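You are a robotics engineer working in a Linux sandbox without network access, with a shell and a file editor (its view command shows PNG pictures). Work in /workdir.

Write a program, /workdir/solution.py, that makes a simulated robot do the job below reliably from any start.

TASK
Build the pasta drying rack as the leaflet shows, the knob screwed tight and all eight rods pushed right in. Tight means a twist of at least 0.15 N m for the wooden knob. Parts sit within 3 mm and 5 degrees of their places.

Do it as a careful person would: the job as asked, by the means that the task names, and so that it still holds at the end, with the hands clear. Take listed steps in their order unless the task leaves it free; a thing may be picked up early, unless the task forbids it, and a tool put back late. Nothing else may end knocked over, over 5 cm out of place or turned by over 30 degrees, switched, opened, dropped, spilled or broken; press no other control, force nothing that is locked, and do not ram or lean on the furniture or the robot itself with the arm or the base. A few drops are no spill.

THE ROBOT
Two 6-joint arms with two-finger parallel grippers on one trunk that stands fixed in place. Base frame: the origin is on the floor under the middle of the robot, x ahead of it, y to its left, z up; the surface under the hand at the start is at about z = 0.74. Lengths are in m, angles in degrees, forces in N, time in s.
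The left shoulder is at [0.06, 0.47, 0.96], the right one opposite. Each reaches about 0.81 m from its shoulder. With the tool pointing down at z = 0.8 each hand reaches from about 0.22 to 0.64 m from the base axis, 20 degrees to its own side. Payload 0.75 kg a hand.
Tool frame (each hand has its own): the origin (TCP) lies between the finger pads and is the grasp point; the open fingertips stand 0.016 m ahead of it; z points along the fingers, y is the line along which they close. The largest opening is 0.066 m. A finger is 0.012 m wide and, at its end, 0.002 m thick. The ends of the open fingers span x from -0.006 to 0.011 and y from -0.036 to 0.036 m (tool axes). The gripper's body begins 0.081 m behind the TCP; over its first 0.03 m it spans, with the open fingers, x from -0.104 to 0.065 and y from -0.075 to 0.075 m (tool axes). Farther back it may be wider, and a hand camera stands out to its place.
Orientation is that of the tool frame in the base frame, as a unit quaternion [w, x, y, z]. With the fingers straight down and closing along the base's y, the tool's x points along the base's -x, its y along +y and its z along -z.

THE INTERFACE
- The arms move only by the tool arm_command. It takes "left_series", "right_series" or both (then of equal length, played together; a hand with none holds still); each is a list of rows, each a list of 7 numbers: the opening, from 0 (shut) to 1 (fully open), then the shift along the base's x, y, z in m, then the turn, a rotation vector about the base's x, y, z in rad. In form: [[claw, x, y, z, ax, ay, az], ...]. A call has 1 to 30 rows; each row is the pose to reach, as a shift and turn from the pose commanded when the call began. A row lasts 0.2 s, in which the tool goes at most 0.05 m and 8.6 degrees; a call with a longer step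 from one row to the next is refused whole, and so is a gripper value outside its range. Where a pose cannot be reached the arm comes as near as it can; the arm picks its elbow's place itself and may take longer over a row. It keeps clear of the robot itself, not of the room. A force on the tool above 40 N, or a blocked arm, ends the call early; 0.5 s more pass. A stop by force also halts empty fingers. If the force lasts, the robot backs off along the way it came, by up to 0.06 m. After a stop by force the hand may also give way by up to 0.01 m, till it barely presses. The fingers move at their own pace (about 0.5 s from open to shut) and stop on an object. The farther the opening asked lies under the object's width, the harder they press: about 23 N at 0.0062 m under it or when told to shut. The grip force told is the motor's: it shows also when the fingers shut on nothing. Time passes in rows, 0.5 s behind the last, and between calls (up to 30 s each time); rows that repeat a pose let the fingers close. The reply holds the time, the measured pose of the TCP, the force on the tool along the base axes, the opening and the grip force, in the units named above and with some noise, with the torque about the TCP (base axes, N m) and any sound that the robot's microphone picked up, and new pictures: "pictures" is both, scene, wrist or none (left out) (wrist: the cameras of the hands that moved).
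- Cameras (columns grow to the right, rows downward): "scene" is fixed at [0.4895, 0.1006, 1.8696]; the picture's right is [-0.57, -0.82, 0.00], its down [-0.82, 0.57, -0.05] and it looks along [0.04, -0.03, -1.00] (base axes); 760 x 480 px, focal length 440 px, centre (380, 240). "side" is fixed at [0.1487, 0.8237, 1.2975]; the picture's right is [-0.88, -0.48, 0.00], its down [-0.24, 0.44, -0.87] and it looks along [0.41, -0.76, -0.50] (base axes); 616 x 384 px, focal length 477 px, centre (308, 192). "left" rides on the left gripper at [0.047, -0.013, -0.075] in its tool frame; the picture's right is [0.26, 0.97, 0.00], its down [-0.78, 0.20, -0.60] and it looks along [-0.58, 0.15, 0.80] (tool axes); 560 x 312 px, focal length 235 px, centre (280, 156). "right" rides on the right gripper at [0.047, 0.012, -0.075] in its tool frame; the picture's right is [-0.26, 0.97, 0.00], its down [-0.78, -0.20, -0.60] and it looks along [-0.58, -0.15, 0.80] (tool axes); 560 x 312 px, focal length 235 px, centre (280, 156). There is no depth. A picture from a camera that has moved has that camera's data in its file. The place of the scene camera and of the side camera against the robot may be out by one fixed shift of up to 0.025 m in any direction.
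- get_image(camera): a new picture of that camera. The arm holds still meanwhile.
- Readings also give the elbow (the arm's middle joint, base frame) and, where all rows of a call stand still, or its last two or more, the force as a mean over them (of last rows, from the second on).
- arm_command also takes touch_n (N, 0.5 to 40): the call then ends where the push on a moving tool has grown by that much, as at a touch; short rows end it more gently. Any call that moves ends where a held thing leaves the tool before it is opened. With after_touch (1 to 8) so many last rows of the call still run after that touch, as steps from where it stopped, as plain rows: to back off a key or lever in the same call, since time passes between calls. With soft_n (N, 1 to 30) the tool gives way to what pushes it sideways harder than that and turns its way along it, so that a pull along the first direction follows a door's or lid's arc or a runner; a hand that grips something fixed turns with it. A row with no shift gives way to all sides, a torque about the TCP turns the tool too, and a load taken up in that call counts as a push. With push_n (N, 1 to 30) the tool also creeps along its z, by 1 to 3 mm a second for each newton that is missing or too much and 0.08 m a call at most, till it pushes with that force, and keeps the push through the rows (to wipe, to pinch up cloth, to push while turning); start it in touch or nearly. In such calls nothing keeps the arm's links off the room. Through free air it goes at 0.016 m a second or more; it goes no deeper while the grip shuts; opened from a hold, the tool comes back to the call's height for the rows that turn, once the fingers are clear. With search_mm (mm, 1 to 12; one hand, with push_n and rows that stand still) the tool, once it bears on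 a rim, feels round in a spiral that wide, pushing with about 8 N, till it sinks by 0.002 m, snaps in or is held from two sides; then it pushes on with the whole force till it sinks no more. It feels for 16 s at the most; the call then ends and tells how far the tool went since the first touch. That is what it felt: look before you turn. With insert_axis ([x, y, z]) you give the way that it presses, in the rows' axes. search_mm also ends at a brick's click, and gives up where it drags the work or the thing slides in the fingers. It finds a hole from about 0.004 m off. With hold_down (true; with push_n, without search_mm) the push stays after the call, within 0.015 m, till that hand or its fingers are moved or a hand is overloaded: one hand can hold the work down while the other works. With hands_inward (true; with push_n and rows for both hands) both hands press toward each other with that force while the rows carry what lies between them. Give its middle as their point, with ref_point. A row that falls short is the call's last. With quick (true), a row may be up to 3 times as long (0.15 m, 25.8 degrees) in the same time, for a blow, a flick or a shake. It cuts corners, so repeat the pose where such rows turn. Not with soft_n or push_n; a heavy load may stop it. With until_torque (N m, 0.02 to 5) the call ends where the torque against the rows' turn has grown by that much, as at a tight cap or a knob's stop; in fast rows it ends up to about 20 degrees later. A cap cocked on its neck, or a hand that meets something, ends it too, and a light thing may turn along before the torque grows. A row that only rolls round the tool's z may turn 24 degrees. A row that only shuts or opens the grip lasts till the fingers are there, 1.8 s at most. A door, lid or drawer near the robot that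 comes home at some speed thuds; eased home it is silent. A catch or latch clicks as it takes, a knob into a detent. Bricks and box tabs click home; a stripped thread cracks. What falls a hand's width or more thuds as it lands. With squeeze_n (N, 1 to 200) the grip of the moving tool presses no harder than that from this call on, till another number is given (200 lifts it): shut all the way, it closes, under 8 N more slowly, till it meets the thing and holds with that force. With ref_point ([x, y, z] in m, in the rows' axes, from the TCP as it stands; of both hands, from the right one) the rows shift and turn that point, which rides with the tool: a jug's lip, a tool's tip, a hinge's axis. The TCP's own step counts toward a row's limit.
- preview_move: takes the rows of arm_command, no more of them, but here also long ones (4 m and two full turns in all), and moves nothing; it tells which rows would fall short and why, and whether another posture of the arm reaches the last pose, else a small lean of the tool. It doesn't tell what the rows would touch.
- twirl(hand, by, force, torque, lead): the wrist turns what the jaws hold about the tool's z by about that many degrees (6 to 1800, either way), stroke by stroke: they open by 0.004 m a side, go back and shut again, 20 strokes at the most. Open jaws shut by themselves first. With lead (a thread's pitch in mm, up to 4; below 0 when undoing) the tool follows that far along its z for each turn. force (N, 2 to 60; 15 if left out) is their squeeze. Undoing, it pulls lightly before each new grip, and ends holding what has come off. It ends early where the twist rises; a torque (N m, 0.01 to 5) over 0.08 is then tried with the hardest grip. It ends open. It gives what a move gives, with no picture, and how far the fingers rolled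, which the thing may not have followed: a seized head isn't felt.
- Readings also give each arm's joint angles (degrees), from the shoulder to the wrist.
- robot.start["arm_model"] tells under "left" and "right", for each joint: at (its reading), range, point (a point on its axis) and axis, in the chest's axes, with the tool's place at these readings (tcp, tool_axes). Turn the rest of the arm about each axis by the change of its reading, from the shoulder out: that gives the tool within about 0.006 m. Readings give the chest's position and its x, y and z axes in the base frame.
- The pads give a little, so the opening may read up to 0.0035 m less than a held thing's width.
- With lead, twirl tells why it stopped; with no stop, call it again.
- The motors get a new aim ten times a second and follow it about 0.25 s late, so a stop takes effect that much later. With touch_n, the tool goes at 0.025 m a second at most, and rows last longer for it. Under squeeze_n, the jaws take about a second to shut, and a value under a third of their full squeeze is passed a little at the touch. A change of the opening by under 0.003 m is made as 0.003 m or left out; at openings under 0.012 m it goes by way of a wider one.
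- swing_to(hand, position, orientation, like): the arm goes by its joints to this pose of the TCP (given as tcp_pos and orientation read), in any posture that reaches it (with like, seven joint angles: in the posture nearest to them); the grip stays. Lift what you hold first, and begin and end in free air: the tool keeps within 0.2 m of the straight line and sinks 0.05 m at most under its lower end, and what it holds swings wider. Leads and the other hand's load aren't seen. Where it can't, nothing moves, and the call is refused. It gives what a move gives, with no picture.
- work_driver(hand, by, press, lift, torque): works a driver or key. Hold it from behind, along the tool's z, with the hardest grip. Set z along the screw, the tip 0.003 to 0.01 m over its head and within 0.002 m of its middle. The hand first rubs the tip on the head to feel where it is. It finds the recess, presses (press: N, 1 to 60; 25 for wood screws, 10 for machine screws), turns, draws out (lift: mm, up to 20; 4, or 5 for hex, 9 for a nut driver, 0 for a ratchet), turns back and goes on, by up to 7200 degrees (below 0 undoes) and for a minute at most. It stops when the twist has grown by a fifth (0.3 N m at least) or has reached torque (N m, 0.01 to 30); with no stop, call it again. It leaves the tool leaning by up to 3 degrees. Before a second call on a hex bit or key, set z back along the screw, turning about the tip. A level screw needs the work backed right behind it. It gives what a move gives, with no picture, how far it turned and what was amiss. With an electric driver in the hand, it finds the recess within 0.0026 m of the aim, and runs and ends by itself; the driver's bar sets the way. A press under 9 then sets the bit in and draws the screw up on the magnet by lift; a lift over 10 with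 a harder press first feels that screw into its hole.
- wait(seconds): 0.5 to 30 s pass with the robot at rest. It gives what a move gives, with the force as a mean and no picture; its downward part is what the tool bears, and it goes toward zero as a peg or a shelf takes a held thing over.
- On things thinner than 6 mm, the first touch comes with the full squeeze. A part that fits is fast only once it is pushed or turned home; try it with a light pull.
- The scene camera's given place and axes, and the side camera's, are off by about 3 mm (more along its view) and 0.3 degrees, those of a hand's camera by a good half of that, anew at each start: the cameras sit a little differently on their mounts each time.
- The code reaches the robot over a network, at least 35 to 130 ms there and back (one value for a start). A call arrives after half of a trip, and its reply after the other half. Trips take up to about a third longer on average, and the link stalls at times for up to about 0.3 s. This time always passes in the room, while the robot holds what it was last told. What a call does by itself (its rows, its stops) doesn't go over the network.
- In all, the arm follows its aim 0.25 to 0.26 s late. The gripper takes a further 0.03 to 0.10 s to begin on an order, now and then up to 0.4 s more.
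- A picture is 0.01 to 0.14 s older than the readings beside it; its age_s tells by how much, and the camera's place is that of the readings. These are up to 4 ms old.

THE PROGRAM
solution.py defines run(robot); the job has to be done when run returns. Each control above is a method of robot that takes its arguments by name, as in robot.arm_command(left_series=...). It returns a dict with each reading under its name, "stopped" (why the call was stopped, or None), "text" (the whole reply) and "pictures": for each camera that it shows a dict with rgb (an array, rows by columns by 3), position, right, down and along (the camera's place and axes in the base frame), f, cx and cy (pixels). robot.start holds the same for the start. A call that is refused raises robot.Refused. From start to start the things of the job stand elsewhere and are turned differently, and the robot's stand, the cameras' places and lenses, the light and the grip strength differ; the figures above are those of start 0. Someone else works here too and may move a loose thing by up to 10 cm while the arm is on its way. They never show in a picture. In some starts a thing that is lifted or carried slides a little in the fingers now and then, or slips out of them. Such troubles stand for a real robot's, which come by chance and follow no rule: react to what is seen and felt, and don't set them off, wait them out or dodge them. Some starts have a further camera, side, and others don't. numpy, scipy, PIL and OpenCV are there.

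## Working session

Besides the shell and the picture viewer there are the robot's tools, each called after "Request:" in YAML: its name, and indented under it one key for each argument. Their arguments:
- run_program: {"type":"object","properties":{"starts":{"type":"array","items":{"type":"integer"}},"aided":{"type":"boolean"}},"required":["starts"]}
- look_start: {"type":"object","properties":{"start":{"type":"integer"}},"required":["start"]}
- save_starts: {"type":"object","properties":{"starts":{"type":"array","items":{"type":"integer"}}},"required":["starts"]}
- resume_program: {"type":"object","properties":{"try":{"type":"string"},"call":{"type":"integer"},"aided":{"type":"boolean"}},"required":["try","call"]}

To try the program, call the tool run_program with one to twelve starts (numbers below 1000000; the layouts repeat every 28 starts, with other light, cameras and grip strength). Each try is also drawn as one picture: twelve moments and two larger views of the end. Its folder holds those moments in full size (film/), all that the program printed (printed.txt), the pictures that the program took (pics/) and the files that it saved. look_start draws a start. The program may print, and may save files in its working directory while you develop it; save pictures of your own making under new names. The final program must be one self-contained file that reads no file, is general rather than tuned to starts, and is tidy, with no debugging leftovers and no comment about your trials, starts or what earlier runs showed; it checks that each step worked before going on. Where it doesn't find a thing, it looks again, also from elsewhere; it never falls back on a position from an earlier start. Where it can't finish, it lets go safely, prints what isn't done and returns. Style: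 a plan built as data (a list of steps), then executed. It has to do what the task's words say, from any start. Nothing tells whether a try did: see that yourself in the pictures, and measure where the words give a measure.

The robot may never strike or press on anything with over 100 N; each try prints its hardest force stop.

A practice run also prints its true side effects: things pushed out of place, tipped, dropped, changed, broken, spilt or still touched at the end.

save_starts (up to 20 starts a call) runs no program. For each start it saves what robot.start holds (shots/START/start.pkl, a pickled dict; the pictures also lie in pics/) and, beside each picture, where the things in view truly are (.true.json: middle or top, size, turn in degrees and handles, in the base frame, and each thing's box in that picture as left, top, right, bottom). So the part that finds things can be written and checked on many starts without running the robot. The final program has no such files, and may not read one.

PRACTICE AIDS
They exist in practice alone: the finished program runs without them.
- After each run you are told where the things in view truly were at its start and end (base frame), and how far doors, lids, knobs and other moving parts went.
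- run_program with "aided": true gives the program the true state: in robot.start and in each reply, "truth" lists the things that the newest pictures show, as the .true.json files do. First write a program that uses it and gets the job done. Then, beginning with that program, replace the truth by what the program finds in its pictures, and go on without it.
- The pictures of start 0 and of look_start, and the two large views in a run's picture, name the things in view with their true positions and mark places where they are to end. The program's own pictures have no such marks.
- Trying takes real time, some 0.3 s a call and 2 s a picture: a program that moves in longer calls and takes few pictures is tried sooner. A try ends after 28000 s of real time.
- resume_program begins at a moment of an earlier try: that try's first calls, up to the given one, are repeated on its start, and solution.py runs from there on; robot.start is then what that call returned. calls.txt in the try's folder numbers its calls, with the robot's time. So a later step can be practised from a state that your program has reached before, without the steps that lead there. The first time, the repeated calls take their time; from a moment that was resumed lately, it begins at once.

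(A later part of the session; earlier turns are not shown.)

```bash
cd /workdir; cat dev/src/65_join*
```

```text
# ---------------------------------------------------------------- taking things and putting them together

ALIGNED = 0.0008
SEATED = 0.0015
PECKS = np.array([(0, 0), (1.2, 0), (-1.2, 0), (0, 0.8), (0, -0.8)]) / 1000
SHORTFALLS = {"rod": 0.002, "knob": 0.003}


class Hands:
    """Picking, putting down and joining, each under the cameras' eyes."""

    def __init__(self, world):
        self.world, self.planner, self.lookout = world, Planner(world), Lookout(world)

    def holds(self, arm, thing):
        return 0.68 * WIDTHS[thing.kind] < arm.opening < WIDTHS[thing.kind] + 0.004

    def take(self, arm, thing, grasp, witnesses=()):
        """Closes the fingers on the thing."""
        world = self.world
        arm.set_opening(open_for(thing))
        if not world.space(arm, [thing]).rate(pick_tools(thing, grasp), 0):
            world.park(world.other(arm))
        beside = [rod for rod in world.all("rod") if thing.kind == "rod" and rod is not thing and not rod.missing
                  and rod.carrier is thing.carrier and norm(rod.pose.p - thing.pose.p) < 0.15]
        for back in (STAND_OFF, 0.028, 0):
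            rated = world.space(arm, [thing]).rate(pick_tools(thing, grasp), -0.003)
            if not rated:
                raise Trouble(f"the fingers have no room at the {thing.name}")
            if back == STAND_OFF:
                world.travel(arm, rated[1][0])
            else:
                arm.settle(before(thing, thing.pose @ grasp, back), 0.003 if back else 0.0013, tries=2 if back else 3)
            views = [world.look(arm.name)]
            if world.see(views, [thing], [*beside, *witnesses], (1.5, 4) if back else (0.7,)):
                if back and thing.kind == "rod" and thing.carrier is None:
                    world.find_ends(views, thing)
            elif back == STAND_OFF:
                thing.missing = thing.carrier is None
                raise Trouble(f"the {thing.name} is not where it was")
        if abs(arm.pose.local((thing.pose @ grasp).p)[1]) > 0.0018:
            arm.settle(thing.pose @ grasp, 0.0013, tries=2)
        arm.set_opening(0)
        note("closed", thing.name, round(arm.opening * 1e3, 1), arm.read("gripper_force"), arm.pose.local((thing.pose @ grasp).p) * 1e3, truth_of(world, thing.name))
        if not self.holds(arm, thing):
            arm.set_opening(open_for(thing))
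            raise Trouble(f"the fingers did not close on the {thing.name}")
        thing.hand_over(arm)
        thing.place = squared(thing.kind, thing.place)

    def pick(self, arm, thing, grasp):
        self.take(arm, thing, grasp)
        arm.glide(arm.target.shifted(0.05 * UP), 0.006)
        self.world.see([self.world.look(arm.name)], [thing])

    def let_go(self, arm, thing, carrier=None, seat=None):
        arm.set_opening(open_for(thing))
        thing.hand_over(carrier, seat)
        arm.glide(backed(arm.target, 0.042), 0.008)

    def put_down(self, arm, thing, near, shunned=(), suits=lambda place: True):
        """Sets the held thing on a free place of the table, one that suits if there is any."""
        ways, others = itertools.tee(self.planner.set_downs(arm, thing, near, shunned))
        way = next((way for way in ways if suits(way[1])), None) or next(others, None)
        if way is None:
            raise Trouble(f"there is no place to put the {thing.name} down")
        joint, seat, chain = way
        note("put down", thing.name, seat.p, round(seat.lean / DEG), truth_of(self.world, thing.name))
        self.world.travel(arm, chain[0])
        arm.glide(joint.tool(seat, thing.place.inv(), 0.002), 0.005)
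        arm.press(arm.target, -3 * UP)
        self.let_go(arm, thing)
        thing.place, thing.tumbled = seat, thing.tumbled or bool(seat.lean > 0.1)
        if thing.tumbled and thing.kind in SMALL_PARTS:
            thing.missing = not self.lookout.scrutinise(thing)
            if thing.missing:
                raise Trouble(f"the {thing.name} did not stay where it was put")

    def pull(self, arm, thing, tools, ways):
        """Moves the hooked fingers through the poses, but no farther than the thing comes along."""
        _, down, pull = HOOKING[thing.kind]
        arm.press(arm.target, -down * UP)
        for tool, way in zip(tools, ways):
            arm.press(tool, pull * way - down * UP, 0.005)
            lag = arm.pose.p - arm.target.p
            note("dragged", tool.p, lag * 1e3, truth_of(self.world, thing.name))
            if norm(lag) > 0.028 or lag[2] < -0.007:
                break

    def drag(self, thing, points, arm, first):
        """Slides a thing through the points, with the shut fingertips in its hole."""
        world, least = self.world, 0.75 if thing.kind == "foot" else 0.5
        world.park(world.other(arm))
        arm.set_opening(FULL_OPENING)
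        world.travel(arm, first)
        if not world.see([world.look(arm.name)], [thing], wides=(2, 5)) or level_distance(thing.pose.p, points[0]) > 0.015:
            thing.missing = True
            raise Trouble(f"the {thing.name} is not where it was")
        tools = hook_tools(arm, thing, [thing.pose.p, *points[1:]]) or hook_tools(arm, thing, points)
        arm.set_opening(0)
        arm.settle(tools[0].shifted(0.018 * UP), 0.001, -UP)
        try:
            arm.press(tools[0])
            if world.see([world.look(arm.name)], [thing], wides=(2,), least=least):
                self.pull(arm, thing, tools[1:], unit(np.diff(points, axis=0)))
        finally:
            thing.place = Pose(arm.pose((0, 0, 0.019)) * (1, 1, 0) + thing.pose.p[2] * UP, thing.pose.R)
            arm.press(arm.pose)
            arm.glide(before(thing, arm.pose, 0.07))
            arm.set_opening(FULL_OPENING)
        thing.missing = not world.see([world.look(arm.name)], [thing], wides=(5, 15), least=least)
        if thing.missing:
            raise Trouble(f"the {thing.name} did not come along")

    def draw_near(self, thing):
        """Slides a hub that is too far off to be gripped to where it can be."""
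        world, planner, pose = self.world, self.planner, thing.pose
        others = stacked(bulk_of(other for other in world.things.values() if other is not thing))
        room = min(0.018, gaps_between(stacked(bulk_of([thing])), others).min() - 0.003)
        for length, angle, arm in itertools.product((0.06, 0.09, 0.13), (0, 20, -20, 40, -40, 60, -60), world.arms.values()):
            way = rz(angle * DEG) @ unit((arm.chain.shoulder - pose.p) * (1, 1, 0))
            points = np.linspace(pose.p, pose.p + length * way, 4)
            swept = stacked([box for point in points[1:] for box in placed(Pose(point, pose.R), thing.shape.bulk)])
            how = gaps_between(swept, others).min() > room and planner.drag(thing, points)
            if how and planner.grasp_at(thing, Pose(points[-1], pose.R), None, [arm], 3.0):
                return self.drag(thing, points, *how)
        raise Trouble(f"the {thing.name} is out of reach")

    def shift(self, thing, near, shunned=(), suits=lambda place: True):
        """Moves a loose thing to another place on the table."""
        choice = self.planner.grasp(thing, None, self.world.arms.values())
        if choice:
            self.pick(choice[1], thing, choice[2])
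            self.put_down(choice[1], thing, near, shunned, suits)
        elif thing.kind in HOOKING:
            self.draw_near(thing)
        else:
            raise Trouble(f"the {thing.name} is out of reach")

    def watch(self, arm, thing, joint, wides=(1.0, 4.0)):
        """Updates the thing and its joint from both hands' cameras; gives the views if both were seen."""
        world = self.world
        for _ in range(2):
            views = [world.look(each.name) for each in (arm, world.other(arm))]
            if world.see(views, [thing], joint.witnesses, wides, witnessed=True):
                return views
        return []

    def post_hands(self, arm, joint, shown, postures):
        """Sends the arm to the last of its postures, and the other hand to where it sees the joint and each
        (shape, pose, spot) while the arm is in the first."""
        world, watcher, witness = self.world, self.world.other(arm), joint.witnesses[0]
        watcher.set_opening(FULL_OPENING)
        for _ in range(2):
            q = self.planner.vantage(watcher, joint, [*shown, (witness.shape, witness.pose, joint.opening)], postures + [arm.aim])
            if q is None:
                world.park(watcher)
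            else:
                world.travel(watcher, q)
            posted = watcher.aim
            world.travel(arm, postures[-1])
            if watcher.aim is posted:
                break

    def present(self, arm, thing, joint):
        """Brings the held thing near its joint, and the other hand to watch; gives its seat."""
        world, grasp = self.world, thing.place.inv()
        seated = self.planner.seat(world.space(arm, [thing], open_for(thing), other_at=[]), joint, grasp, least=-0.003)
        if not seated:
            self.put_down(arm, thing, thing.pose.p)
            raise Trouble(f"the {thing.name} has to be held in another way")
        _, seat, chain = seated
        near = joint.tool(seat, grasp, joint.depth + 0.004)
        spots = [joint.opening] + [joint.opening - ROD_LENGTH * joint.inward] * joint.level
        self.post_hands(arm, joint, [(thing.shape, near @ thing.place, spot) for spot in spots], [arm.solve(near), *chain[::-1]])
        return seat

    def align(self, arm, thing, joint, seat, offset):
        """Brings the held thing's tip to just before the mouth; gives the joint as it will lie under the push."""
        for look in range(4):
            views = self.watch(arm, thing, joint, (1, 4, 9))
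            if not views:
                raise Trouble(f"the {thing.name} and its place are not both to be seen")
            if joint.level and look == 0:
                self.world.find_ends(views, thing)
            course = joint.course(offset)
            short, aside, slant = course.misfit(thing, seat)
            note("misfit", round((short - course.depth) * 1e3, 1), round(aside * 1e3, 1), round(slant / DEG, 1), round(joint.misfit(thing, seat)[0] * 1e3), truth_of(self.world, thing.name), truth_of(self.world, "post"))
            if short < course.depth + 0.008 and aside < ALIGNED * (1 + look / 4) and slant < 1.2 * DEG:
                break
            gap = 0.004 if aside < 0.009 and slant < 6 * DEG else 0.02
            arm.settle(course.tool(seat, thing.place.inv(), course.depth + gap), ALIGNED, course.inward, thing.place(joint.tip(seat)), 3)
        return course

    def lower(self, arm, thing, joint, seat, radius):
        """Lowers the thing a little way in, feeling round so widely if it bears on the rim; tells whether it went in."""
        reach = min(joint.depth, 0.008)
        aim = joint.tool(seat, thing.place.inv(), joint.depth - reach)
        arm.press(aim, pace=0.002)
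        for step in range(1, 7):
            short, aside, slant = joint.misfit(thing, seat)
            note("enter", step, True, round((short - joint.depth) * 1e3, 1), round(aside * 1e3, 1), round(slant / DEG, 1), truth_of(self.world, thing.name))
            if short < joint.depth - reach / 2 and aside < 0.004:
                arm.press(aim, -4 * UP)
                seen = self.watch(arm, thing, joint, (2.0, 5.0))
                short, aside, slant = joint.misfit(thing, seat)
                note("entered", bool(seen), round((short - joint.depth) * 1e3, 1), round(aside * 1e3, 1), round(slant / DEG, 1), truth_of(self.world, thing.name))
                return bool(seen) and short < joint.depth - reach / 2 and slant < (4 + self.planner.whim) * DEG
            if aside > 0.002 + radius:
                break
            side = radius * (step > 1) * rz(step * 2.4)[:, 0]
            arm.press(aim.swung(joint.opening, (2, -2, 0)[step % 3] * DEG * UP).shifted(side), -3 * UP, 0.002)
        return False

    def press_down(self, arm, thing, joint, seat):
        """Pushes the entered thing down to the end of its way."""
        home = joint.tool(seat, thing.place.inv())
        arm.press(home)
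        for force, twist in ((5, 0), (9, 1.5), (13, -1.5)):
            arm.press(home.swung(joint.opening, twist * DEG * UP), -force * UP)
            note("pushed", force, np.array(joint.misfit(thing, seat)) * (1e3, 1e3, 1 / DEG), truth_of(self.world, thing.name))
            if joint.misfit(thing, seat)[0] < SEATED or thing.kind == "knob":
                break
        arm.press(arm.pose)

    def feed(self, arm, rod, joint, seat, course):
        """Pushes the rod's tip past the mouth, never so far that the foot tips much; tells whether it went in."""
        rod.entered, short, aside = True, joint.depth - 0.005, np.zeros(3)
        for _ in range(3):
            arm.press(course.tool(seat, rod.place.inv(), short).shifted(aside), pace=0.002)
            if not self.watch(arm, rod, joint, (2.0, 4.0)):
                break
            miss = rod.pose(joint.tip(seat)) - joint.opening
            note("enter", _ + 0, True, round(-miss @ joint.inward * 1e3, 1), round(norm(np.cross(miss, joint.inward)) * 1e3, 1), round(miss[2] * 1e3, 1), round(joint.beyond(course) * 1e3, 1), truth_of(self.world, rod.name), truth_of(self.world, "post"))
            if norm(np.cross(miss, joint.inward)) > 0.006:
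                break
            if miss @ joint.inward > 0.003:
                return True
            if miss @ joint.inward < -0.001 and joint.beyond(course) > 0:
                rod.place = rod.place.shifted(-(miss @ joint.inward) * joint.inward @ arm.pose.R)
                return False
            aside = aside - miss + joint.inward * (miss @ joint.inward)
            short -= np.clip(0.004 - joint.beyond(course), 0, 0.004)
        return False

    def push_in(self, arm, rod, joint, seat, course, upright):
        """Pushes the rod to the bottom of its hole and lets the post come back upright; tells whether it was in the hole."""
        rod.entered, beyond, across = True, 0.002, np.cross(UP, course.inward)
        for pitch in (0, 1.5, -1.5, 0):
            arm.press(course.tool(seat, rod.place.inv(), -beyond).swung(course.carrier.pose(joint.mouth), pitch * DEG * across), pace=0.002)
            self.watch(arm, rod, joint, (2.0, 4.0))
            note("pushed", np.array(joint.misfit(rod, seat)) * (1e3, 1e3, 1 / DEG), round(joint.beyond(course) * 1e3, 1), truth_of(self.world, rod.name), truth_of(self.world, "post"))
            if joint.misfit(rod, seat)[0] < 0.0008 and joint.beyond(course) > -0.001:
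                break
            beyond += np.clip(0.002 - joint.beyond(course), 0, 0.004)
        if joint.misfit(rod, seat)[0] > 0.008:
            return False
        hub = upright.towards(course.carrier.pose, 0.45)
        arm.press((hub @ seat @ rod.place.inv()).swung(hub(joint.mouth), -DEG * across), pace=0.0015)
        return True

    def push_home(self, arm, thing, joint, seat, course, upright):
        if joint.level:
            return self.push_in(arm, thing, joint, seat, course, upright)
        self.press_down(arm, thing, joint, seat)
        return True

    def release(self, arm, thing, joint, seat):
        self.let_go(arm, thing, joint.carrier, seat)
        thing.place = seat

    def insert(self, arm, thing, joint):
        seat = self.present(arm, thing, joint)
        for peck in PECKS:
            course, upright = self.align(arm, thing, joint, seat, peck * (1 + self.planner.whim) + (0.0005, 0)), joint.carrier.pose
            inside = False
            with contextlib.suppress(Trouble):
                if joint.level:
                    inside = self.feed(arm, thing, joint, seat, course)
                else:
                    inside = self.lower(arm, thing, joint, seat, 0.001 + norm(peck))
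                inside = inside and self.push_home(arm, thing, joint, seat, course, upright)
            if inside or not self.holds(arm, thing):
                return self.release(arm, thing, joint, seat)
            arm.press(arm.target.shifted((course.misfit(thing, seat)[0] - course.depth - 0.022) * course.inward))
            thing.entered = False
        raise Trouble(f"the {thing.name} does not go in")

    def measure(self, thing, joint, arm, allowed):
        """How far a joined thing is short of home, or None if it is not there, and whether that is clear to see.

        Unless it is seen to be within the allowed shortfall, it is looked at again from elsewhere.
        """
        world, views, short, clear = self.world, [], None, False
        for watcher in [None] + sorted(world.arms.values(), key=lambda each: norm(each.chain.shoulder - thing.pose.p)):
            if watcher:
                arm = world.other(watcher)
                world.park(arm)
                spot = thing.pose.p - joint.inward * ROD_LENGTH / 2 if joint.level else joint.opening
                self.post_hands(arm, joint, [(thing.shape, thing.pose, spot)], [arm.aim])
            new = [world.look(each.name) for each in ([watcher] if watcher else [arm, world.other(arm)])]
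            if world.see(new + views, [thing], joint.witnesses, (2.0, 6.0), witnessed=True):
                views = new + views
                clear = not joint.level or world.gauge(new, thing) or world.gauge(views, thing)
                short = joint.misfit(thing, thing.seat)[0]
                note("shortfall", thing.name, np.array(joint.misfit(thing, thing.seat)) * (1e3, 1e3, 1 / DEG), clear, truth_of(self.world, thing.name), truth_of(self.world, joint.carrier.name))
                if clear and short < allowed:
                    break
        return short, clear

    def reseat(self, thing, joint):
        """Takes hold of a joined thing again and pushes it home."""
        seat, arms, joint = thing.seat, self.world.arms.values(), copy.copy(joint)
        joint.seats = [seat]
        choice = self.planner.grasp(thing, joint, arms, 8.0) or self.planner.grasp(thing, None, arms)
        if not choice:
            raise Trouble(f"the {thing.name} cannot be reached to push it home")
        _, arm, grasp = choice
        chain = self.world.space(arm, [thing], open_for(thing), other_at=[]).rate(pick_tools(thing, grasp), -0.003)[1]
        arm.set_opening(open_for(thing))
        self.post_hands(arm, joint, [(thing.shape, thing.pose, joint.opening)], chain[::-1])
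        self.take(arm, thing, grasp, joint.witnesses)
        try:
            self.push_home(arm, thing, joint, seat, joint.course(), joint.carrier.pose)
        finally:
            self.release(arm, thing, joint, seat)
        return arm

    def confirm(self, thing, joint, arm):
        """Makes sure that the joined thing is there and home."""
        for pushes in range(3):
            doubts = pushes + self.planner.whim
            allowed = SHORTFALLS.get(thing.kind, SEATED) + 0.0004 * min(doubts, 3)
            short, clear = self.measure(thing, joint, arm, allowed)
            if short is None or short > joint.depth - 0.001:
                thing.lose()
                raise Trouble(f"the {thing.name} is not in its place")
            if short < allowed and (clear or doubts):
                return
            arm = self.reseat(thing, joint)
        raise Trouble(f"the {thing.name} does not go right home")

    def fetch(self, things, joint, arms):
        """Picks up one of the things in a grasp that suits the joint, after moving it to a better place if need be."""
        planner, long = self.planner, things[0].kind in ("post", "rod")
        for limit in np.array([9.0, 16.0, 30.0, 30.0, 30.0][long:]) + 2 * planner.whim:
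            for thing in things:
                choice = planner.grasp(thing, joint, arms, 5.0) or planner.grasp(thing, joint, self.world.arms.values(), limit)
                if choice:
                    note("fetch", thing.name, round(float(choice[0]), 1), choice[1].name, choice[2].p * 1e3, round(180 - (thing.pose @ choice[2]).lean / DEG))
                    self.pick(choice[1], thing, choice[2])
                    return thing
            thing = things[planner.random.integers(min(len(things), 2))]
            if limit >= 30 or not long:
                note("shift", thing.name)
                self.shift(thing, joint.carrier.pose.p * (1, 0.5, 0) + (0.12, 0, TABLE),
                           suits=lambda place: planner.grasp_at(thing, place, joint, arms, 16.0))
        raise Trouble(f"the {thing.name} cannot be held in a way that suits its place")

    def join(self, things, joint, arms):
        """Puts one of the things into the joint, or goes on with one that is held or there."""
        thing = next((thing for thing in things if thing.carrier is not None), None) or self.fetch(things, joint, arms)
        arm = thing.arm
        if arm:
            checkpoint(self.world, thing.name + " picked")
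            self.insert(arm, thing, joint)
        self.confirm(thing, joint, arm or self.world.nearest_arm(thing.pose.p))
```

```bash
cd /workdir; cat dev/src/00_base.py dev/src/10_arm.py
```

```text
import contextlib
import copy
import functools
import itertools

import cv2
import numpy as np
from scipy.spatial.transform import Rotation

DEG = np.pi / 180
EX, EY, UP = np.eye(3)
HANDS = ("left", "right")


class Trouble(Exception):
    """A step did not work."""


# ---------------------------------------------------------------- geometry

def rx(a):
    c, s = np.cos(a), np.sin(a)
    return np.array([[1, 0, 0], [0, c, -s], [0, s, c]])


def ry(a):
    c, s = np.cos(a), np.sin(a)
    return np.array([[c, 0, s], [0, 1, 0], [-s, 0, c]])


def rz(a):
    c, s = np.cos(a), np.sin(a)
    return np.array([[c, -s, 0], [s, c, 0], [0, 0, 1]])


def norm(v):
    return float(np.linalg.norm(v))


def unit(v):
    v = np.asarray(v, float)
    return v / np.maximum(np.linalg.norm(v, axis=-1, keepdims=True), 1e-12)


def turn(vector):
    return cv2.Rodrigues(np.asarray(vector, float))[0]


def rotvec(rot):
    return Rotation.from_matrix(rot).as_rotvec()


def wrap(angle, period=2 * np.pi):
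    return (angle + period / 2) % period - period / 2


def heading(v):
    return float(np.arctan2(v[1], v[0]))


def level_distance(a, b):
    return norm((a - b)[:2])


def skew(v):
    return np.array([[0, -v[2], v[1]], [v[2], 0, -v[0]], [-v[1], v[0], 0]])


class Pose:
    """A place p and axes R."""

    def __init__(self, p=(0, 0, 0), R=None):
        self.p = np.array(p, float)
        self.R = np.eye(3) if R is None else np.array(R, float)

    def __matmul__(self, other):
        return Pose(self.p + self.R @ other.p, self.R @ other.R)

    def __call__(self, points):
        return np.asarray(points, float) @ self.R.T + self.p

    def local(self, points):
        return (np.asarray(points, float) - self.p) @ self.R

    def inv(self):
        return Pose(-self.p @ self.R, self.R.T)

    def shifted(self, shift):
        return Pose(self.p + shift, self.R)

    def swung(self, pivot, vector):
        """Turned about the pivot by the rotation vector."""
        return Pose(pivot + turn(vector) @ (self.p - pivot), turn(vector) @ self.R)

    def nudged(self, step):
        """Shifted and turned along its own axes."""
        return self @ Pose(step[:3], turn(step[3:]))

    def step_to(self, other):
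        return np.r_[self.local(other.p), rotvec(self.R.T @ other.R)]

    def towards(self, other, share):
        return self.nudged(self.step_to(other) * share)

    @property
    def yaw(self):
        return heading(self.R[:, 0])

    @property
    def lean(self):
        return float(np.arccos(np.clip(self.R[2, 2], -1, 1)))


def tool_axes(azimuth, tilt, roll=0.0):
    """Fingers tilted from straight down towards the azimuth; roll 0 has the camera below."""
    return rz(azimuth) @ ry(np.pi - tilt) @ rz(roll)


# ---------------------------------------------------------------- the arms

MOVING_JOINTS = [0, 1, 3, 4, 5, 6]
FULL_OPENING = 0.066
STIFFNESS = np.array([160, 265, 300, 70, 130, 20])


class Chain:
    """Kinematics of one arm, from the robot's own arm model."""

    def __init__(self, start, hand):
        model = start["arm_model"][hand]
        points = np.array(model["point"]) + np.round(start["chest position"], 3)
        self.shoulder = points[1]
        self.sense = model["axis"][0][2]
        upper = points[3] - points[1]
        self.upper = norm(upper)
        self.fore = norm(points[5] - points[3])
        self.hand = norm(np.array(model["tcp"]) - model["point"][5])
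        self.crook = np.arcsin(upper[:2] @ rz(self.sense * model["at"][0] * DEG)[:2, 0] / self.upper)
        self.crook -= model["at"][1] * DEG
        self.low, self.high = np.array(model["range"])[MOVING_JOINTS].T * DEG

    def frames(self, q):
        """The tool's pose, a point on each joint's axis, and the axes."""
        waist = rz(self.sense * q[0])
        elbow = self.shoulder + waist @ ry(q[1] + self.crook)[:, 2] * self.upper
        fore = waist @ ry(q[1] + q[2])
        wrist = elbow + fore[:, 2] * self.fore
        rolled = fore @ rz(self.sense * q[3])
        R = rolled @ ry(q[4]) @ rz(self.sense * q[5])
        points = np.array([self.shoulder, self.shoulder, elbow, wrist, wrist, wrist])
        axes = np.array([self.sense * UP, waist[:, 1], waist[:, 1], self.sense * fore[:, 2],
                         rolled[:, 1], self.sense * R[:, 2]])
        return Pose(wrist + R[:, 2] * self.hand, R), points, axes

    def pose(self, q):
        return self.frames(q)[0]

    def jacobian(self, q, point):
        _, points, axes = self.frames(q)
        return np.hstack([np.cross(axes, point - points), axes]).T

    def posture(self, pose):
        """The joint angles that reach the pose with the elbow up and the wrist bent forward; or None."""
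        wrist = pose.p - pose.R[:, 2] * self.hand - self.shoulder
        reach = norm(wrist)
        if not 0.1 < reach < self.upper + self.fore - 0.002:
            return None
        azimuth = heading(wrist)
        slope = np.arccos(wrist[2] / reach)
        upper = slope - np.arccos((self.upper ** 2 + reach ** 2 - self.fore ** 2) / (2 * self.upper * reach))
        fore = slope + np.arccos((self.fore ** 2 + reach ** 2 - self.upper ** 2) / (2 * self.fore * reach))
        M = (rz(azimuth) @ ry(fore)).T @ pose.R
        q = np.array([self.sense * azimuth, upper - self.crook, fore - upper + self.crook,
                      self.sense * np.arctan2(M[1, 2], M[0, 2]), np.arccos(np.clip(M[2, 2], -1, 1)),
                      self.sense * np.arctan2(M[2, 1], -M[2, 0])])
        return q if np.all(q > self.low) and np.all(q < self.high) else None

    def slack(self, q):
        """How far each joint sags under the arm's weight, and half the width of its friction band."""
        pose, points, axes = self.frames(q)
        centres = np.array([0.3 * points[1] + 0.7 * points[2], (points[2] + points[3]) / 2,
                            points[3] + 0.09 * pose.R[:, 2]])
        weights = np.outer([7.8, 6.9, 8.8], -UP)
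        shoulder = np.cross(centres - points[1], weights).sum(0) @ axes[1]
        elbow = np.cross(centres[1:] - points[2], weights[1:]).sum(0) @ axes[2]
        sag = np.array([0, 0.19 * shoulder, 0.09 * elbow, 0, 0.05, 0])
        band = np.array([0.17, 0.6 + 0.08 * abs(shoulder), 0.45, 0.42, 0.25, 0.35])
        return sag * DEG, band * DEG


class Arm:
    """One arm, moved in true coordinates: its joints' zero errors, sag and friction are allowed for."""

    def __init__(self, link, hand):
        self.link, self.name = link, hand
        self.chain = Chain(link.reading, hand)
        self.zero = np.zeros(6)
        self.shift = np.zeros(3)
        self.trim = {1: np.zeros(6), -1: np.zeros(6)}
        self.command = self.read_pose()
        self.grip = 1.0
        self.force = np.zeros(3)
        self.aim = self.q

    def read(self, what):
        return np.array(self.link.reading[f"{self.name}_{what}"], float)

    def read_q(self):
        q = self.read("joint angles")[MOVING_JOINTS] * DEG
        place = self.read("tcp_pos")
        J = self.chain.jacobian(q, place)[:3]
        return q + J.T @ np.linalg.solve(J @ J.T + 0.01 * np.eye(3), place - self.chain.pose(q).p)

    def read_pose(self):
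        return self.chain.pose(self.read_q())

    @property
    def q(self):
        return self.read_q() + self.zero

    @property
    def pose(self):
        return self.tool(self.q)

    @property
    def target(self):
        return self.tool(self.aim)

    @property
    def opening(self):
        return float(self.read("opening"))

    def tool(self, q):
        return self.chain.pose(q).shifted(self.shift)

    def correct(self, errors):
        """Takes in newly found errors of the joints' zeros and of the arm's place."""
        self.zero, self.aim, self.shift = self.zero + errors[:6], self.aim + errors[:6], self.shift + errors[6:]

    def rest(self):
        """Takes where the arm is as where it should be."""
        self.force, self.aim = np.zeros(3), self.q
        pose, like = self.chain.pose(self.lead(self.aim, np.zeros(6))), np.insert(self.read_q() / DEG, 2, 0.0)
        x, y, z, w = Rotation.from_matrix(pose.R).as_quat().tolist()
        try:
            self.link.call("swing_to", hand=self.name, position=pose.p.tolist(), orientation=[w, x, y, z], like=like.tolist())
            self.command = pose
        except Trouble:
            self.command = self.read_pose()

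    def posture(self, pose):
        return self.chain.posture(pose.shifted(-self.shift))

    def solve(self, pose):
        q = self.posture(pose)
        if q is None:
            raise Trouble(f"the {self.name} hand cannot reach there")
        return q

    def lead(self, q, way):
        """The joint command that brings the joints to q when they come in the given directions."""
        sag, band = self.chain.slack(q)
        trim = np.where(way > 0, self.trim[1], np.where(way < 0, self.trim[-1], (self.trim[1] + self.trim[-1]) / 2))
        strain = self.force @ self.chain.jacobian(q, self.chain.pose(q).p)[:3] / STIFFNESS if self.force.any() else 0
        return q - self.zero - sag + way * band + trim + strain

    def send(self, commands, **options):
        """Plays joint commands as rows, in as many calls as they need; tells whether a torque ended them."""
        rows, last = [], self.command
        for pose in map(self.chain.pose, commands):
            step = last.step_to(pose)
            rolling = norm(step[:3]) < 1e-6 and norm(step[3:5]) < 1e-6
            count = int(max(norm(step[:3]) / 0.048, norm(step[3:]) / ((23 if rolling else 8.3) * DEG))) + 1
            rows += [last.towards(pose, (i + 1) / count) for i in range(count)]
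            last = pose
        while rows:
            part, rows = rows[:30], rows[30:]
            series = [[self.grip, *(pose.p - self.command.p), *rotvec(pose.R @ self.command.R.T)] for pose in part]
            stop = self.link.call("arm_command", **{self.name + "_series": np.array(series).tolist()}, **options)["stopped"]
            self.command = part[-1]
            if stop:
                self.rest()
                if "torque" in stop and options:
                    return True
                raise Trouble(f"the {self.name} arm was {stop}")
        return False

    def follow(self, path, free=True):
        """Goes through the true joint angles of the path and comes to rest inside the friction band."""
        commands, way, last = [], np.zeros(6), self.q if free else self.aim
        turned = last
        for q in path:
            ahead = np.where(np.abs(q - last) > 0.03 * DEG, np.sign(q - last), way)
            turned, way, last = np.where(ahead == way, turned, last), ahead, q
            commands.append(self.lead(q, way))
        self.aim = path[-1]
        self.send(commands + commands[-1:] * 2 + [self.lead(self.aim, np.zeros(6))])
        servo_log(self, path, way, turned, free)
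        miss = np.clip(self.aim - self.q, -0.5 * DEG, 0.5 * DEG) * free * (np.abs(self.aim - turned) > 0.7 * DEG)
        for side in (1, -1):
            self.trim[side] = np.clip(self.trim[side] + 0.4 * miss * (way == side), -0.7 * DEG, 0.7 * DEG)

    def line(self, pose, pace):
        """Joint angles along the straight way to the pose."""
        begin = self.target
        step = begin.step_to(pose)
        count = int(max(norm(step[:3]) / pace, norm(step[3:]) / (pace * 5))) + 1
        path = [self.solve(begin.towards(pose, (i + 1) / count)) for i in range(count)]
        if np.abs(np.diff([self.aim] + path, axis=0)).max() > 45 * DEG:
            raise Trouble(f"the {self.name} arm cannot go straight there")
        return path

    def glide(self, pose, pace=0.01):
        self.force = np.zeros(3)
        self.follow(self.line(pose, pace))

    def press(self, pose, force=(0, 0, 0), pace=0.003):
        """Glides while in touch with something, leaning on it with the force."""
        self.force = np.array(force, float)
        self.follow(self.line(pose, pace), free=False)

    def settle(self, pose, within, way=None, point=(0, 0, 0), tries=4):
        """Comes to the pose along the way, with a new run-up while the tool's point ends too far to the side."""
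        level = way is not None and abs(way[2]) < 0.5
        run_up = -0.015 * pose.R[:, 2] if way is None else 0.008 * UP - 0.015 * way
        run_up *= next((share for share in (1, 0.6) if self.posture(pose.shifted(share * run_up)) is not None), 0.3)
        way = pose.R[:, 2] if way is None else way
        for attempt in range(tries):
            if attempt or norm(self.target.p - pose.p) < 0.008:
                if level:
                    self.glide(self.target.shifted(-0.019 * way))
                self.glide(pose.shifted(run_up))
            self.glide(pose, 0.005)
            miss = self.pose(point) - pose(point)
            if norm(np.cross(miss, way)) < within and abs(miss @ way) < 2.5 * within:
                break
        note("settle", attempt, miss * 1e3)

    def roll(self, angle, pace, **options):
        """Turns the last joint alone to the angle; tells whether a torque ended the turn."""
        way = np.r_[np.zeros(5), np.sign(angle - self.aim[5])]
        angles = np.linspace(self.aim[5], angle, int(abs(angle - self.aim[5]) / pace) + 2)[1:]
        path = [np.r_[self.aim[:5], each] for each in angles]
        self.aim = path[-1]
        return self.send([self.lead(q, way) for q in path], **options)

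    def set_opening(self, width):
        self.grip = float(np.clip(width / FULL_OPENING, 0, 1))
        if self.link.call("arm_command", **{self.name + "_series": [[self.grip, 0, 0, 0, 0, 0, 0]] * 2})["stopped"]:
            self.rest()


class Link:
    """The robot, with its newest readings."""

    def __init__(self, robot):
        self.robot = robot
        self.reading = dict(robot.start)

    def call(self, control, **arguments):
        try:
            reply = getattr(self.robot, control)(**arguments)
        except self.robot.Refused as refusal:
            raise Trouble(f"{control} was refused: {refusal}") from None
        self.reading.update(reply)
        return reply
```

```bash
cd /workdir; cat dev/src/60_hands.py; ps aux | grep python | head
```

```text
# ---------------------------------------------------------------- choosing grasps and postures

WIDTHS = {"post": 2 * POST_HALF, "pale hub": 2 * HUB_HALF, "dark hub": 2 * HUB_HALF, "spacer": 2 * SPACER_HALF,
          "knob": 0.032, "rod": 2 * ROD_RADIUS}
GRIP_POINTS = {"post": (0.08, 0.115, 0.148), "pale hub": (HUB_HEIGHT / 2,), "dark hub": (HUB_HEIGHT / 2,),
               "spacer": (SPACER_HEIGHT / 2,), "knob": (0.0195,), "rod": (-0.025, 0.0, 0.025)}
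STRETCHES = {"post": [(0, 0, 0), (3, 9, 0), (3, -9, 0), (6, 18, 0), (6, -18, 0)],
             "spacer": [(0, 0, 0), (3, 15, 0), (3, -15, 0)], "knob": [(0, 0, 0), (1, 0, 0.004), (3, 0, 0.007)],
             "pale hub": [(0, 0, 0), (1, 0, 0.011), (3, 0, 0.021)], "dark hub": [(0, 0, 0), (1, 0, 0.011), (3, 0, 0.021)]}
HOOKING = {"foot": (FOOT_HEIGHT - 0.009, 10, 13), "pale hub": (HUB_HEIGHT - 0.006, 4, 3), "dark hub": (HUB_HEIGHT - 0.006, 4, 3)}
STAND_OFF = 0.055
POST_LEAN = 1.9 * DEG


def open_for(thing):
    return min(FULL_OPENING, WIDTHS[thing.kind] + (0.02 if thing.kind == "rod" else 0.035))


def backed(tool, distance):
    return tool.shifted(-distance * tool.R[:, 2])


def grasps(thing, anyhow=False):
    """Poses of the tool, in the thing's axes, that close the fingers level on it, each with a cost.

    With 'anyhow' they only serve to move it: steep ones are preferred, and a small part may be taken by its ends.
    """
    pose, axis, ends = thing.pose, thing.pose.R[:, 2], anyhow and thing.kind in ("spacer", "knob")
    if thing.kind in ("rod", "knob"):
        step = 15 if ends or abs(axis[2]) > 0.9 else 180
        across = [rz(heading(axis) + angle * DEG)[:, 1] for angle in range(0, 360, step)]
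    else:
        across = [side * line for side in (1, -1) for line in pose.R.T[:2 + ends] if abs(line[2]) < 0.5]
    tilts = [tilt for tilt in range(-90, 91, 5) if tilt % 10 == 0 or 30 < abs(tilt) < 60]
    heights, palm = GRIP_POINTS[thing.kind], stacked(HAND_BODY)
    if thing.kind == "spacer" and abs(axis[2]) < 0.7 and not anyhow:
        heights = heights[0] + np.array([-0.006, 0.006])
    for square_on, height, tilt, (cost, twist, short) in itertools.product(
            across, heights, tilts, STRETCHES.get(thing.kind, [(0, 0, 0)])):
        y = rz(twist * DEG) @ square_on
        ahead = unit(np.cross(y, UP))
        z = ahead * np.sin(tilt * DEG) - UP * np.cos(tilt * DEG)
        z = unit(z - y * (y @ z))
        tool = backed(Pose(pose((0, 0, height)) - short * np.sign(tilt) * ahead, np.c_[np.cross(y, z), y, z]), GRIP_DEPTH)
        floor = TABLE + (0.0075 if thing.kind == "rod" and pose.p[2] > TABLE + 0.013 else 0.0035)
        lowest = tool([(x, 0, 0.02) for x in (-0.006, 0.006)] + [(x, 0, 0.008) for x in (-0.012, 0.012)])[:, 2].min()
        grasp = pose.inv() @ tool.shifted(max(0, floor - lowest) * UP)
        if thing.kind not in ("rod", "post") or gaps_between(palm, stacked(placed(grasp.inv(), thing.shape.bulk))).min() > 0.008:
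            yield cost + 8 * abs(square_on @ axis) + anyhow * (tilt / 25) ** 2, grasp


def squared(kind, place):
    """A thing's place in the tool once the closing fingers have centred it and turned it flat against them."""
    y = place.R[1]
    if kind in ("rod", "knob"):
        flat = unit(y * (1, 1, 0)) if abs(y[2]) < 0.35 else y
    else:
        flat = np.sign(y) * (np.abs(y) == np.abs(y).max())
    centre = place.local(GRIP_DEPTH * UP)[2] * UP
    R = place.R @ turn(np.cross(flat, y))
    return Pose(place(centre) * (1, 0, 1) - R @ centre, R)


def before(thing, tool, distance):
    """The tool that far from the thing on its way there, which is a steep way for what lies on the table."""
    away = -tool.R[:, 2]
    if thing.pose.p[2] < TABLE + 0.025:
        away = unit(away * (1, 1, 0) + UP * max(away[2], 1.7 * norm(away[:2])))
    return tool.shifted(distance * away)


def pick_tools(thing, grasp):
    """The tool's poses before, at and after the pick."""
    tool = thing.pose @ grasp
    return [before(thing, tool, STAND_OFF), tool] + [tool.shifted(0.05 * UP)] * (thing.carrier is None)


def hook_tools(arm, thing, points):
    """The steepest poses with the shut fingertips in the thing's hole while the thing is at the points; or None.

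    The fingertips go well into the foot's socket only from corner to corner.
    """
    tools, first = [], heading(points[0] - arm.chain.shoulder)
    corner = first + wrap(thing.pose.yaw + 45 * DEG - first, np.pi / 2)
    for point in points:
        azimuth = heading(point - arm.chain.shoulder)
        for tilt in np.arange(0, 56, 2) * DEG:
            R = tool_axes(azimuth, tilt, (azimuth - corner) * (thing.kind == "foot"))
            tip = tool_axes(azimuth, tilt) @ (0.007 * np.sin(tilt), 0, 0.021)
            tool = Pose(point + HOOKING[thing.kind][0] * UP - tip, R)
            q = arm.posture(tool)
            if q is not None and abs(q[3]) < 1 and q[2] > 42 * DEG and q[1] < 67 * DEG:
                tools.append(tool)
                break
        else:
            return None
    return tools


class Joint:
    """Where a thing goes: its possible seats on a carrier, the mouth, the way in and how far it goes."""

    def __init__(self, carrier, seats, mouth, way, depth, tilt=None, witnesses=()):
        self.carrier, self.seats, self.depth, self.tilt = carrier, seats, depth, tilt
        self.mouth, self.way = np.array(mouth, float), np.array(way, float)
        self.witnesses = list(witnesses) or [carrier]
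        self.level = bool(abs(self.inward[2]) < 0.5)

    @property
    def inward(self):
        return self.carrier.pose.R @ self.way

    @property
    def opening(self):
        return self.carrier.pose(self.mouth)

    def beyond(self, course):
        """How far the carrier has been pushed past where the course has it."""
        return (self.carrier.pose.p - course.carrier.pose.p) @ course.inward

    def tool(self, seat, grasp, short=0.0):
        """The tool's pose when the thing is that far short of its seat."""
        return (self.carrier.pose @ seat @ grasp).shifted(-short * self.inward)

    def tools(self, seat, grasp):
        home = self.tool(seat, grasp)
        return [self.tool(seat, grasp, self.depth + 0.024), home, backed(home, 0.04)]

    def tip(self, seat):
        """The point of the thing that goes in first, in its own axes."""
        return seat.local(self.mouth + self.depth * self.way)

    def misfit(self, thing, seat):
        """How far the thing is short of its seat, how far its tip is off to the side, and its slant."""
        wanted = self.carrier.pose @ seat
        miss = thing.pose(self.tip(seat)) - wanted(self.tip(seat))
        slant = rotvec(thing.pose.R @ wanted.R.T)
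        if thing.kind in ("rod", "knob"):
            slant = np.cross(thing.pose.R[:, 2], wanted.R[:, 2])
        return -miss @ self.inward, norm(np.cross(miss, self.inward)), norm(slant)

    def course(self, offset=(0, 0)):
        """The joint as it lies under the push, aimed up and aside by the offset; a level push leans the post."""
        if not self.level:
            return self
        hub, post, way = self.carrier.pose, self.carrier.carrier.pose, unit(self.inward * (1, 1, 0))
        corner = np.abs(way @ post.R[:, :2]).sum()
        lean = (corner * POST_LEAN - way @ post.R[:, 2]) * np.cross(UP, way)
        leaned = hub.swung(post.p + corner * POST_HALF * way, lean).shifted(np.dot(offset, [UP, np.cross(UP, way)]))
        give = (leaned(self.mouth) - hub(self.mouth)) @ way
        return Joint(Thing(self.carrier.name, leaned), self.seats, self.mouth - give * self.way, self.way, self.depth + give)

    def dislike(self, tool):
        """How badly the hand's own camera sees the joint."""
        if self.level:
            x, _, z = tool.local(self.carrier.pose(self.mouth + self.depth * self.way))
            return min(3.0, ((np.arctan2(0.047 - x, z + 0.075) - 45 * DEG) / (20 * DEG)) ** 2)
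        return 0.0 if self.tilt is None else ((np.arctan2(-tool.R[2, 0], -tool.R[2, 2]) - self.tilt) / (25 * DEG)) ** 2

    def bad_side(self, eye, other_eye):
        """How badly the joint is seen from the eye, if it is perhaps seen from another eye as well."""
        cost = ((np.arcsin(unit(self.opening - eye) @ self.inward) - 20 * DEG) / (22 * DEG)) ** 2
        if other_eye is not None:
            cost += 5 * np.dot(*unit(np.cross([eye, other_eye] - self.opening, self.inward))) ** 2
        return cost


class Planner:
    """Chooses how to hold things and from where to watch; 'whim' varies the choice after a mishap."""

    def __init__(self, world):
        self.world, self.whim, self.random = world, 0.0, np.random.default_rng(2)

    def chance(self):
        return self.whim * self.random.random()

    def seat(self, space, joint, grasp, limit=40.0, least=0.0015):
        """The cheapest (cost, seat, joint angles) for a thing held like this; or None."""
        best = None
        for seat in joint.seats:
            tools = joint.tools(seat, grasp)
            dislike = joint.dislike(tools[1]) + self.chance()
            rated = dislike < limit and space.rate(tools, least, limit - dislike)
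            if rated:
                limit = rated[0] + dislike
                best = limit, seat, rated[1]
        return best

    def grasp(self, thing, joint, arms, limit=25.0):
        """The cheapest (cost, arm, grasp) that suits the pick and, if one is given, the joint; or None."""
        best, least = None, 0.0015 - 0.001 * self.whim
        choices = list(grasps(thing, joint is None and thing.tumbled and thing.carrier is None))
        for arm in arms:
            space = self.world.space(arm, [thing], open_for(thing), other_at=[])
            picks = [(cost, space.rate(pick_tools(thing, grasp), least, limit - cost), grasp) for cost, grasp in choices]
            picks = [(cost + rated[0] + self.chance(), grasp) for cost, rated, grasp in picks if rated]
            for cost, grasp in sorted(picks, key=lambda pick: pick[0]):
                held = squared(thing.kind, grasp.inv()).inv()
                seated = cost < limit and (self.seat(space, joint, held, (limit - cost) / 2) if joint else [0.0])
                if seated:
                    limit = cost + 2 * seated[0]
                    best = limit, arm, grasp
        return best

    def grasp_at(self, thing, place, *conditions):
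        """The cheapest grasp if the thing lay at the place."""
        was = thing.carrier, thing.place
        thing.carrier, thing.place = None, place
        choice = self.grasp(thing, *conditions)
        thing.carrier, thing.place = was
        return choice

    def drag(self, thing, points, ignore=()):
        """The arm that can slide the thing through the points, and its joint angles above the first; or None."""
        for arm in sorted(self.world.arms.values(), key=lambda arm: norm(points[-1] - arm.chain.shoulder)):
            tools = hook_tools(arm, thing, points)
            if tools:
                tools = [before(thing, tools[0], 0.07), *tools, before(thing, tools[-1], 0.07)]
                rated = self.world.space(arm, [thing, *ignore], 0.0, other_at=[]).rate(tools, 0.004)
                if rated:
                    return arm, rated[1][0]
        return None

    def vantage(self, watcher, joint, shown, other_at):
        """Joint angles from which the watcher's camera sees each (shape, pose, spot) round that spot; or None."""
        world, point, other = self.world, np.mean([spot for *_, spot in shown], 0), self.world.other(watcher)
        space, view = world.space(watcher, opening=FULL_OPENING, other_at=other_at), world.look(watcher.name)
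        solids = arm_boxes(other, other_at[0], other.opening) + [
            box for thing in world.things.values() if not thing.arm for box in placed(thing.pose, thing.shape.solids)]
        mount, choices = world.mounts[watcher.name], []
        other_eye = other.tool(other_at[0])(world.mounts[other.name].p) if world.held(other) else None
        for azimuth, tilt, roll, distance, aim in itertools.product(range(-90, 91, 18), range(0, 76, 15), (0, 50, -50),
                                                                    (0.06, 0.1, 0.15, 0.21), (0.46, 0.25)):
            R = tool_axes(heading(point - watcher.chain.shoulder) + azimuth * DEG, tilt * DEG, roll * DEG)
            tool = Pose(point - R @ (mount.p[0] - aim * (distance - mount.p[2]), 0, distance), R)
            cost = joint.bad_side(tool(mount.p), other_eye) + (distance / 0.12) ** 2 + (roll / 100) ** 2
            cost += 8 * np.sum(~view.shows(view.project([spot for *_, spot in shown], tool @ mount)))
            choices.append((cost + self.chance(), tool))
        best, limit = None, 30.0
        for cost, tool in sorted(choices, key=lambda choice: choice[0]):
            rated = cost < limit and space.rate([tool], 0.02, limit - cost)
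            if rated:
                eye = tool @ mount
                losses = []  # dev
                for shape, pose, spot in shown:
                    points = pose(shape.outline(pose.local(eye.p), 0.02)[0])
                    points = points[np.linalg.norm(points - spot, axis=1) < 0.05]
                    lost = hidden(eye.p, points, solids) | ~view.shows(view.project(points, eye))
                    cost += 6 * (lost.mean() if len(points) else 1)
                    losses.append(round(float(lost.mean()), 1) if len(points) else 1)  # dev
                if cost + rated[0] < limit:
                    best, limit = rated[1][0], cost + rated[0]
                    info = losses, other_eye is not None and round(np.arccos(np.dot(*unit(np.cross([eye.p, other_eye] - joint.opening, joint.inward)))) / DEG), round(np.arcsin(unit(joint.opening - eye.p) @ joint.inward) / DEG), round(norm(joint.opening - eye.p) * 1e3), round(rated[0], 1)  # dev
        note("vantage", watcher.name, round(float(limit), 1), best is not None and info)
        return best

    def free_places(self, thing, resting, near, shunned):
        """Places on the table with room round them for the thing to lie so, the nearest to the point first."""
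        world = self.world
        others = [other for other in world.things.values() if other is not thing and not other.arm]
        boxes = stacked([*shunned, *FURNITURE[1:], *bulk_of(others)])
        low, high = sorted(rest.pose.p[1] for rest in world.all("rest"))
        places = [Pose((x, y, TABLE), rz(self.random.uniform(-np.pi, np.pi))) @ resting
                  for x in np.arange(0.28, 0.66, 0.025) for y in np.arange(low - 0.15, high + 0.15, 0.025)]
        places = [place for place in places if gaps_between(stacked(placed(place, thing.shape.bulk)), boxes).min() > 0.055]
        slots = [rest.pose @ at for rest in world.all("rest") for at in ON_REST if thing.kind == "rod"]
        slots = [slot for slot in slots if all(norm(rod.pose.p - slot.p) > 0.03 for rod in world.all("rod"))]
        return slots + sorted(places, key=lambda place: norm(place.p - near))

    def set_downs(self, arm, thing, near, shunned):
        """Ways (joint, seat, joint angles) to set the held thing on the table, the most upright and nearest first."""
        space, grasp = self.world.space(arm, [thing], open_for(thing), other_at=[]), thing.place.inv()
        for resting in restings(thing.kind):
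            count = 0
            for place in self.free_places(thing, resting, near, shunned):
                seats = [Pose(place.p, rz(angle * DEG) @ place.R) @ flip for flip in symmetries(thing.kind)
                         for angle in ([0] if resting.lean else [0, 45])]
                for drop in (0.0, 0.004, 0.009) if count < 25 else ():
                    joint = Joint(Thing("foot", Pose(drop * UP)), seats, place.p, -UP, 0.01)
                    seated = self.seat(space, joint, grasp, 6 + 4 * self.whim, 0.0005)
                    if seated:
                        count += 1
                        yield joint, *seated[1:]
                        break
agent     8189  0.0  0.0   4320  2656 ?        S    12:55   0:00 grep python
```

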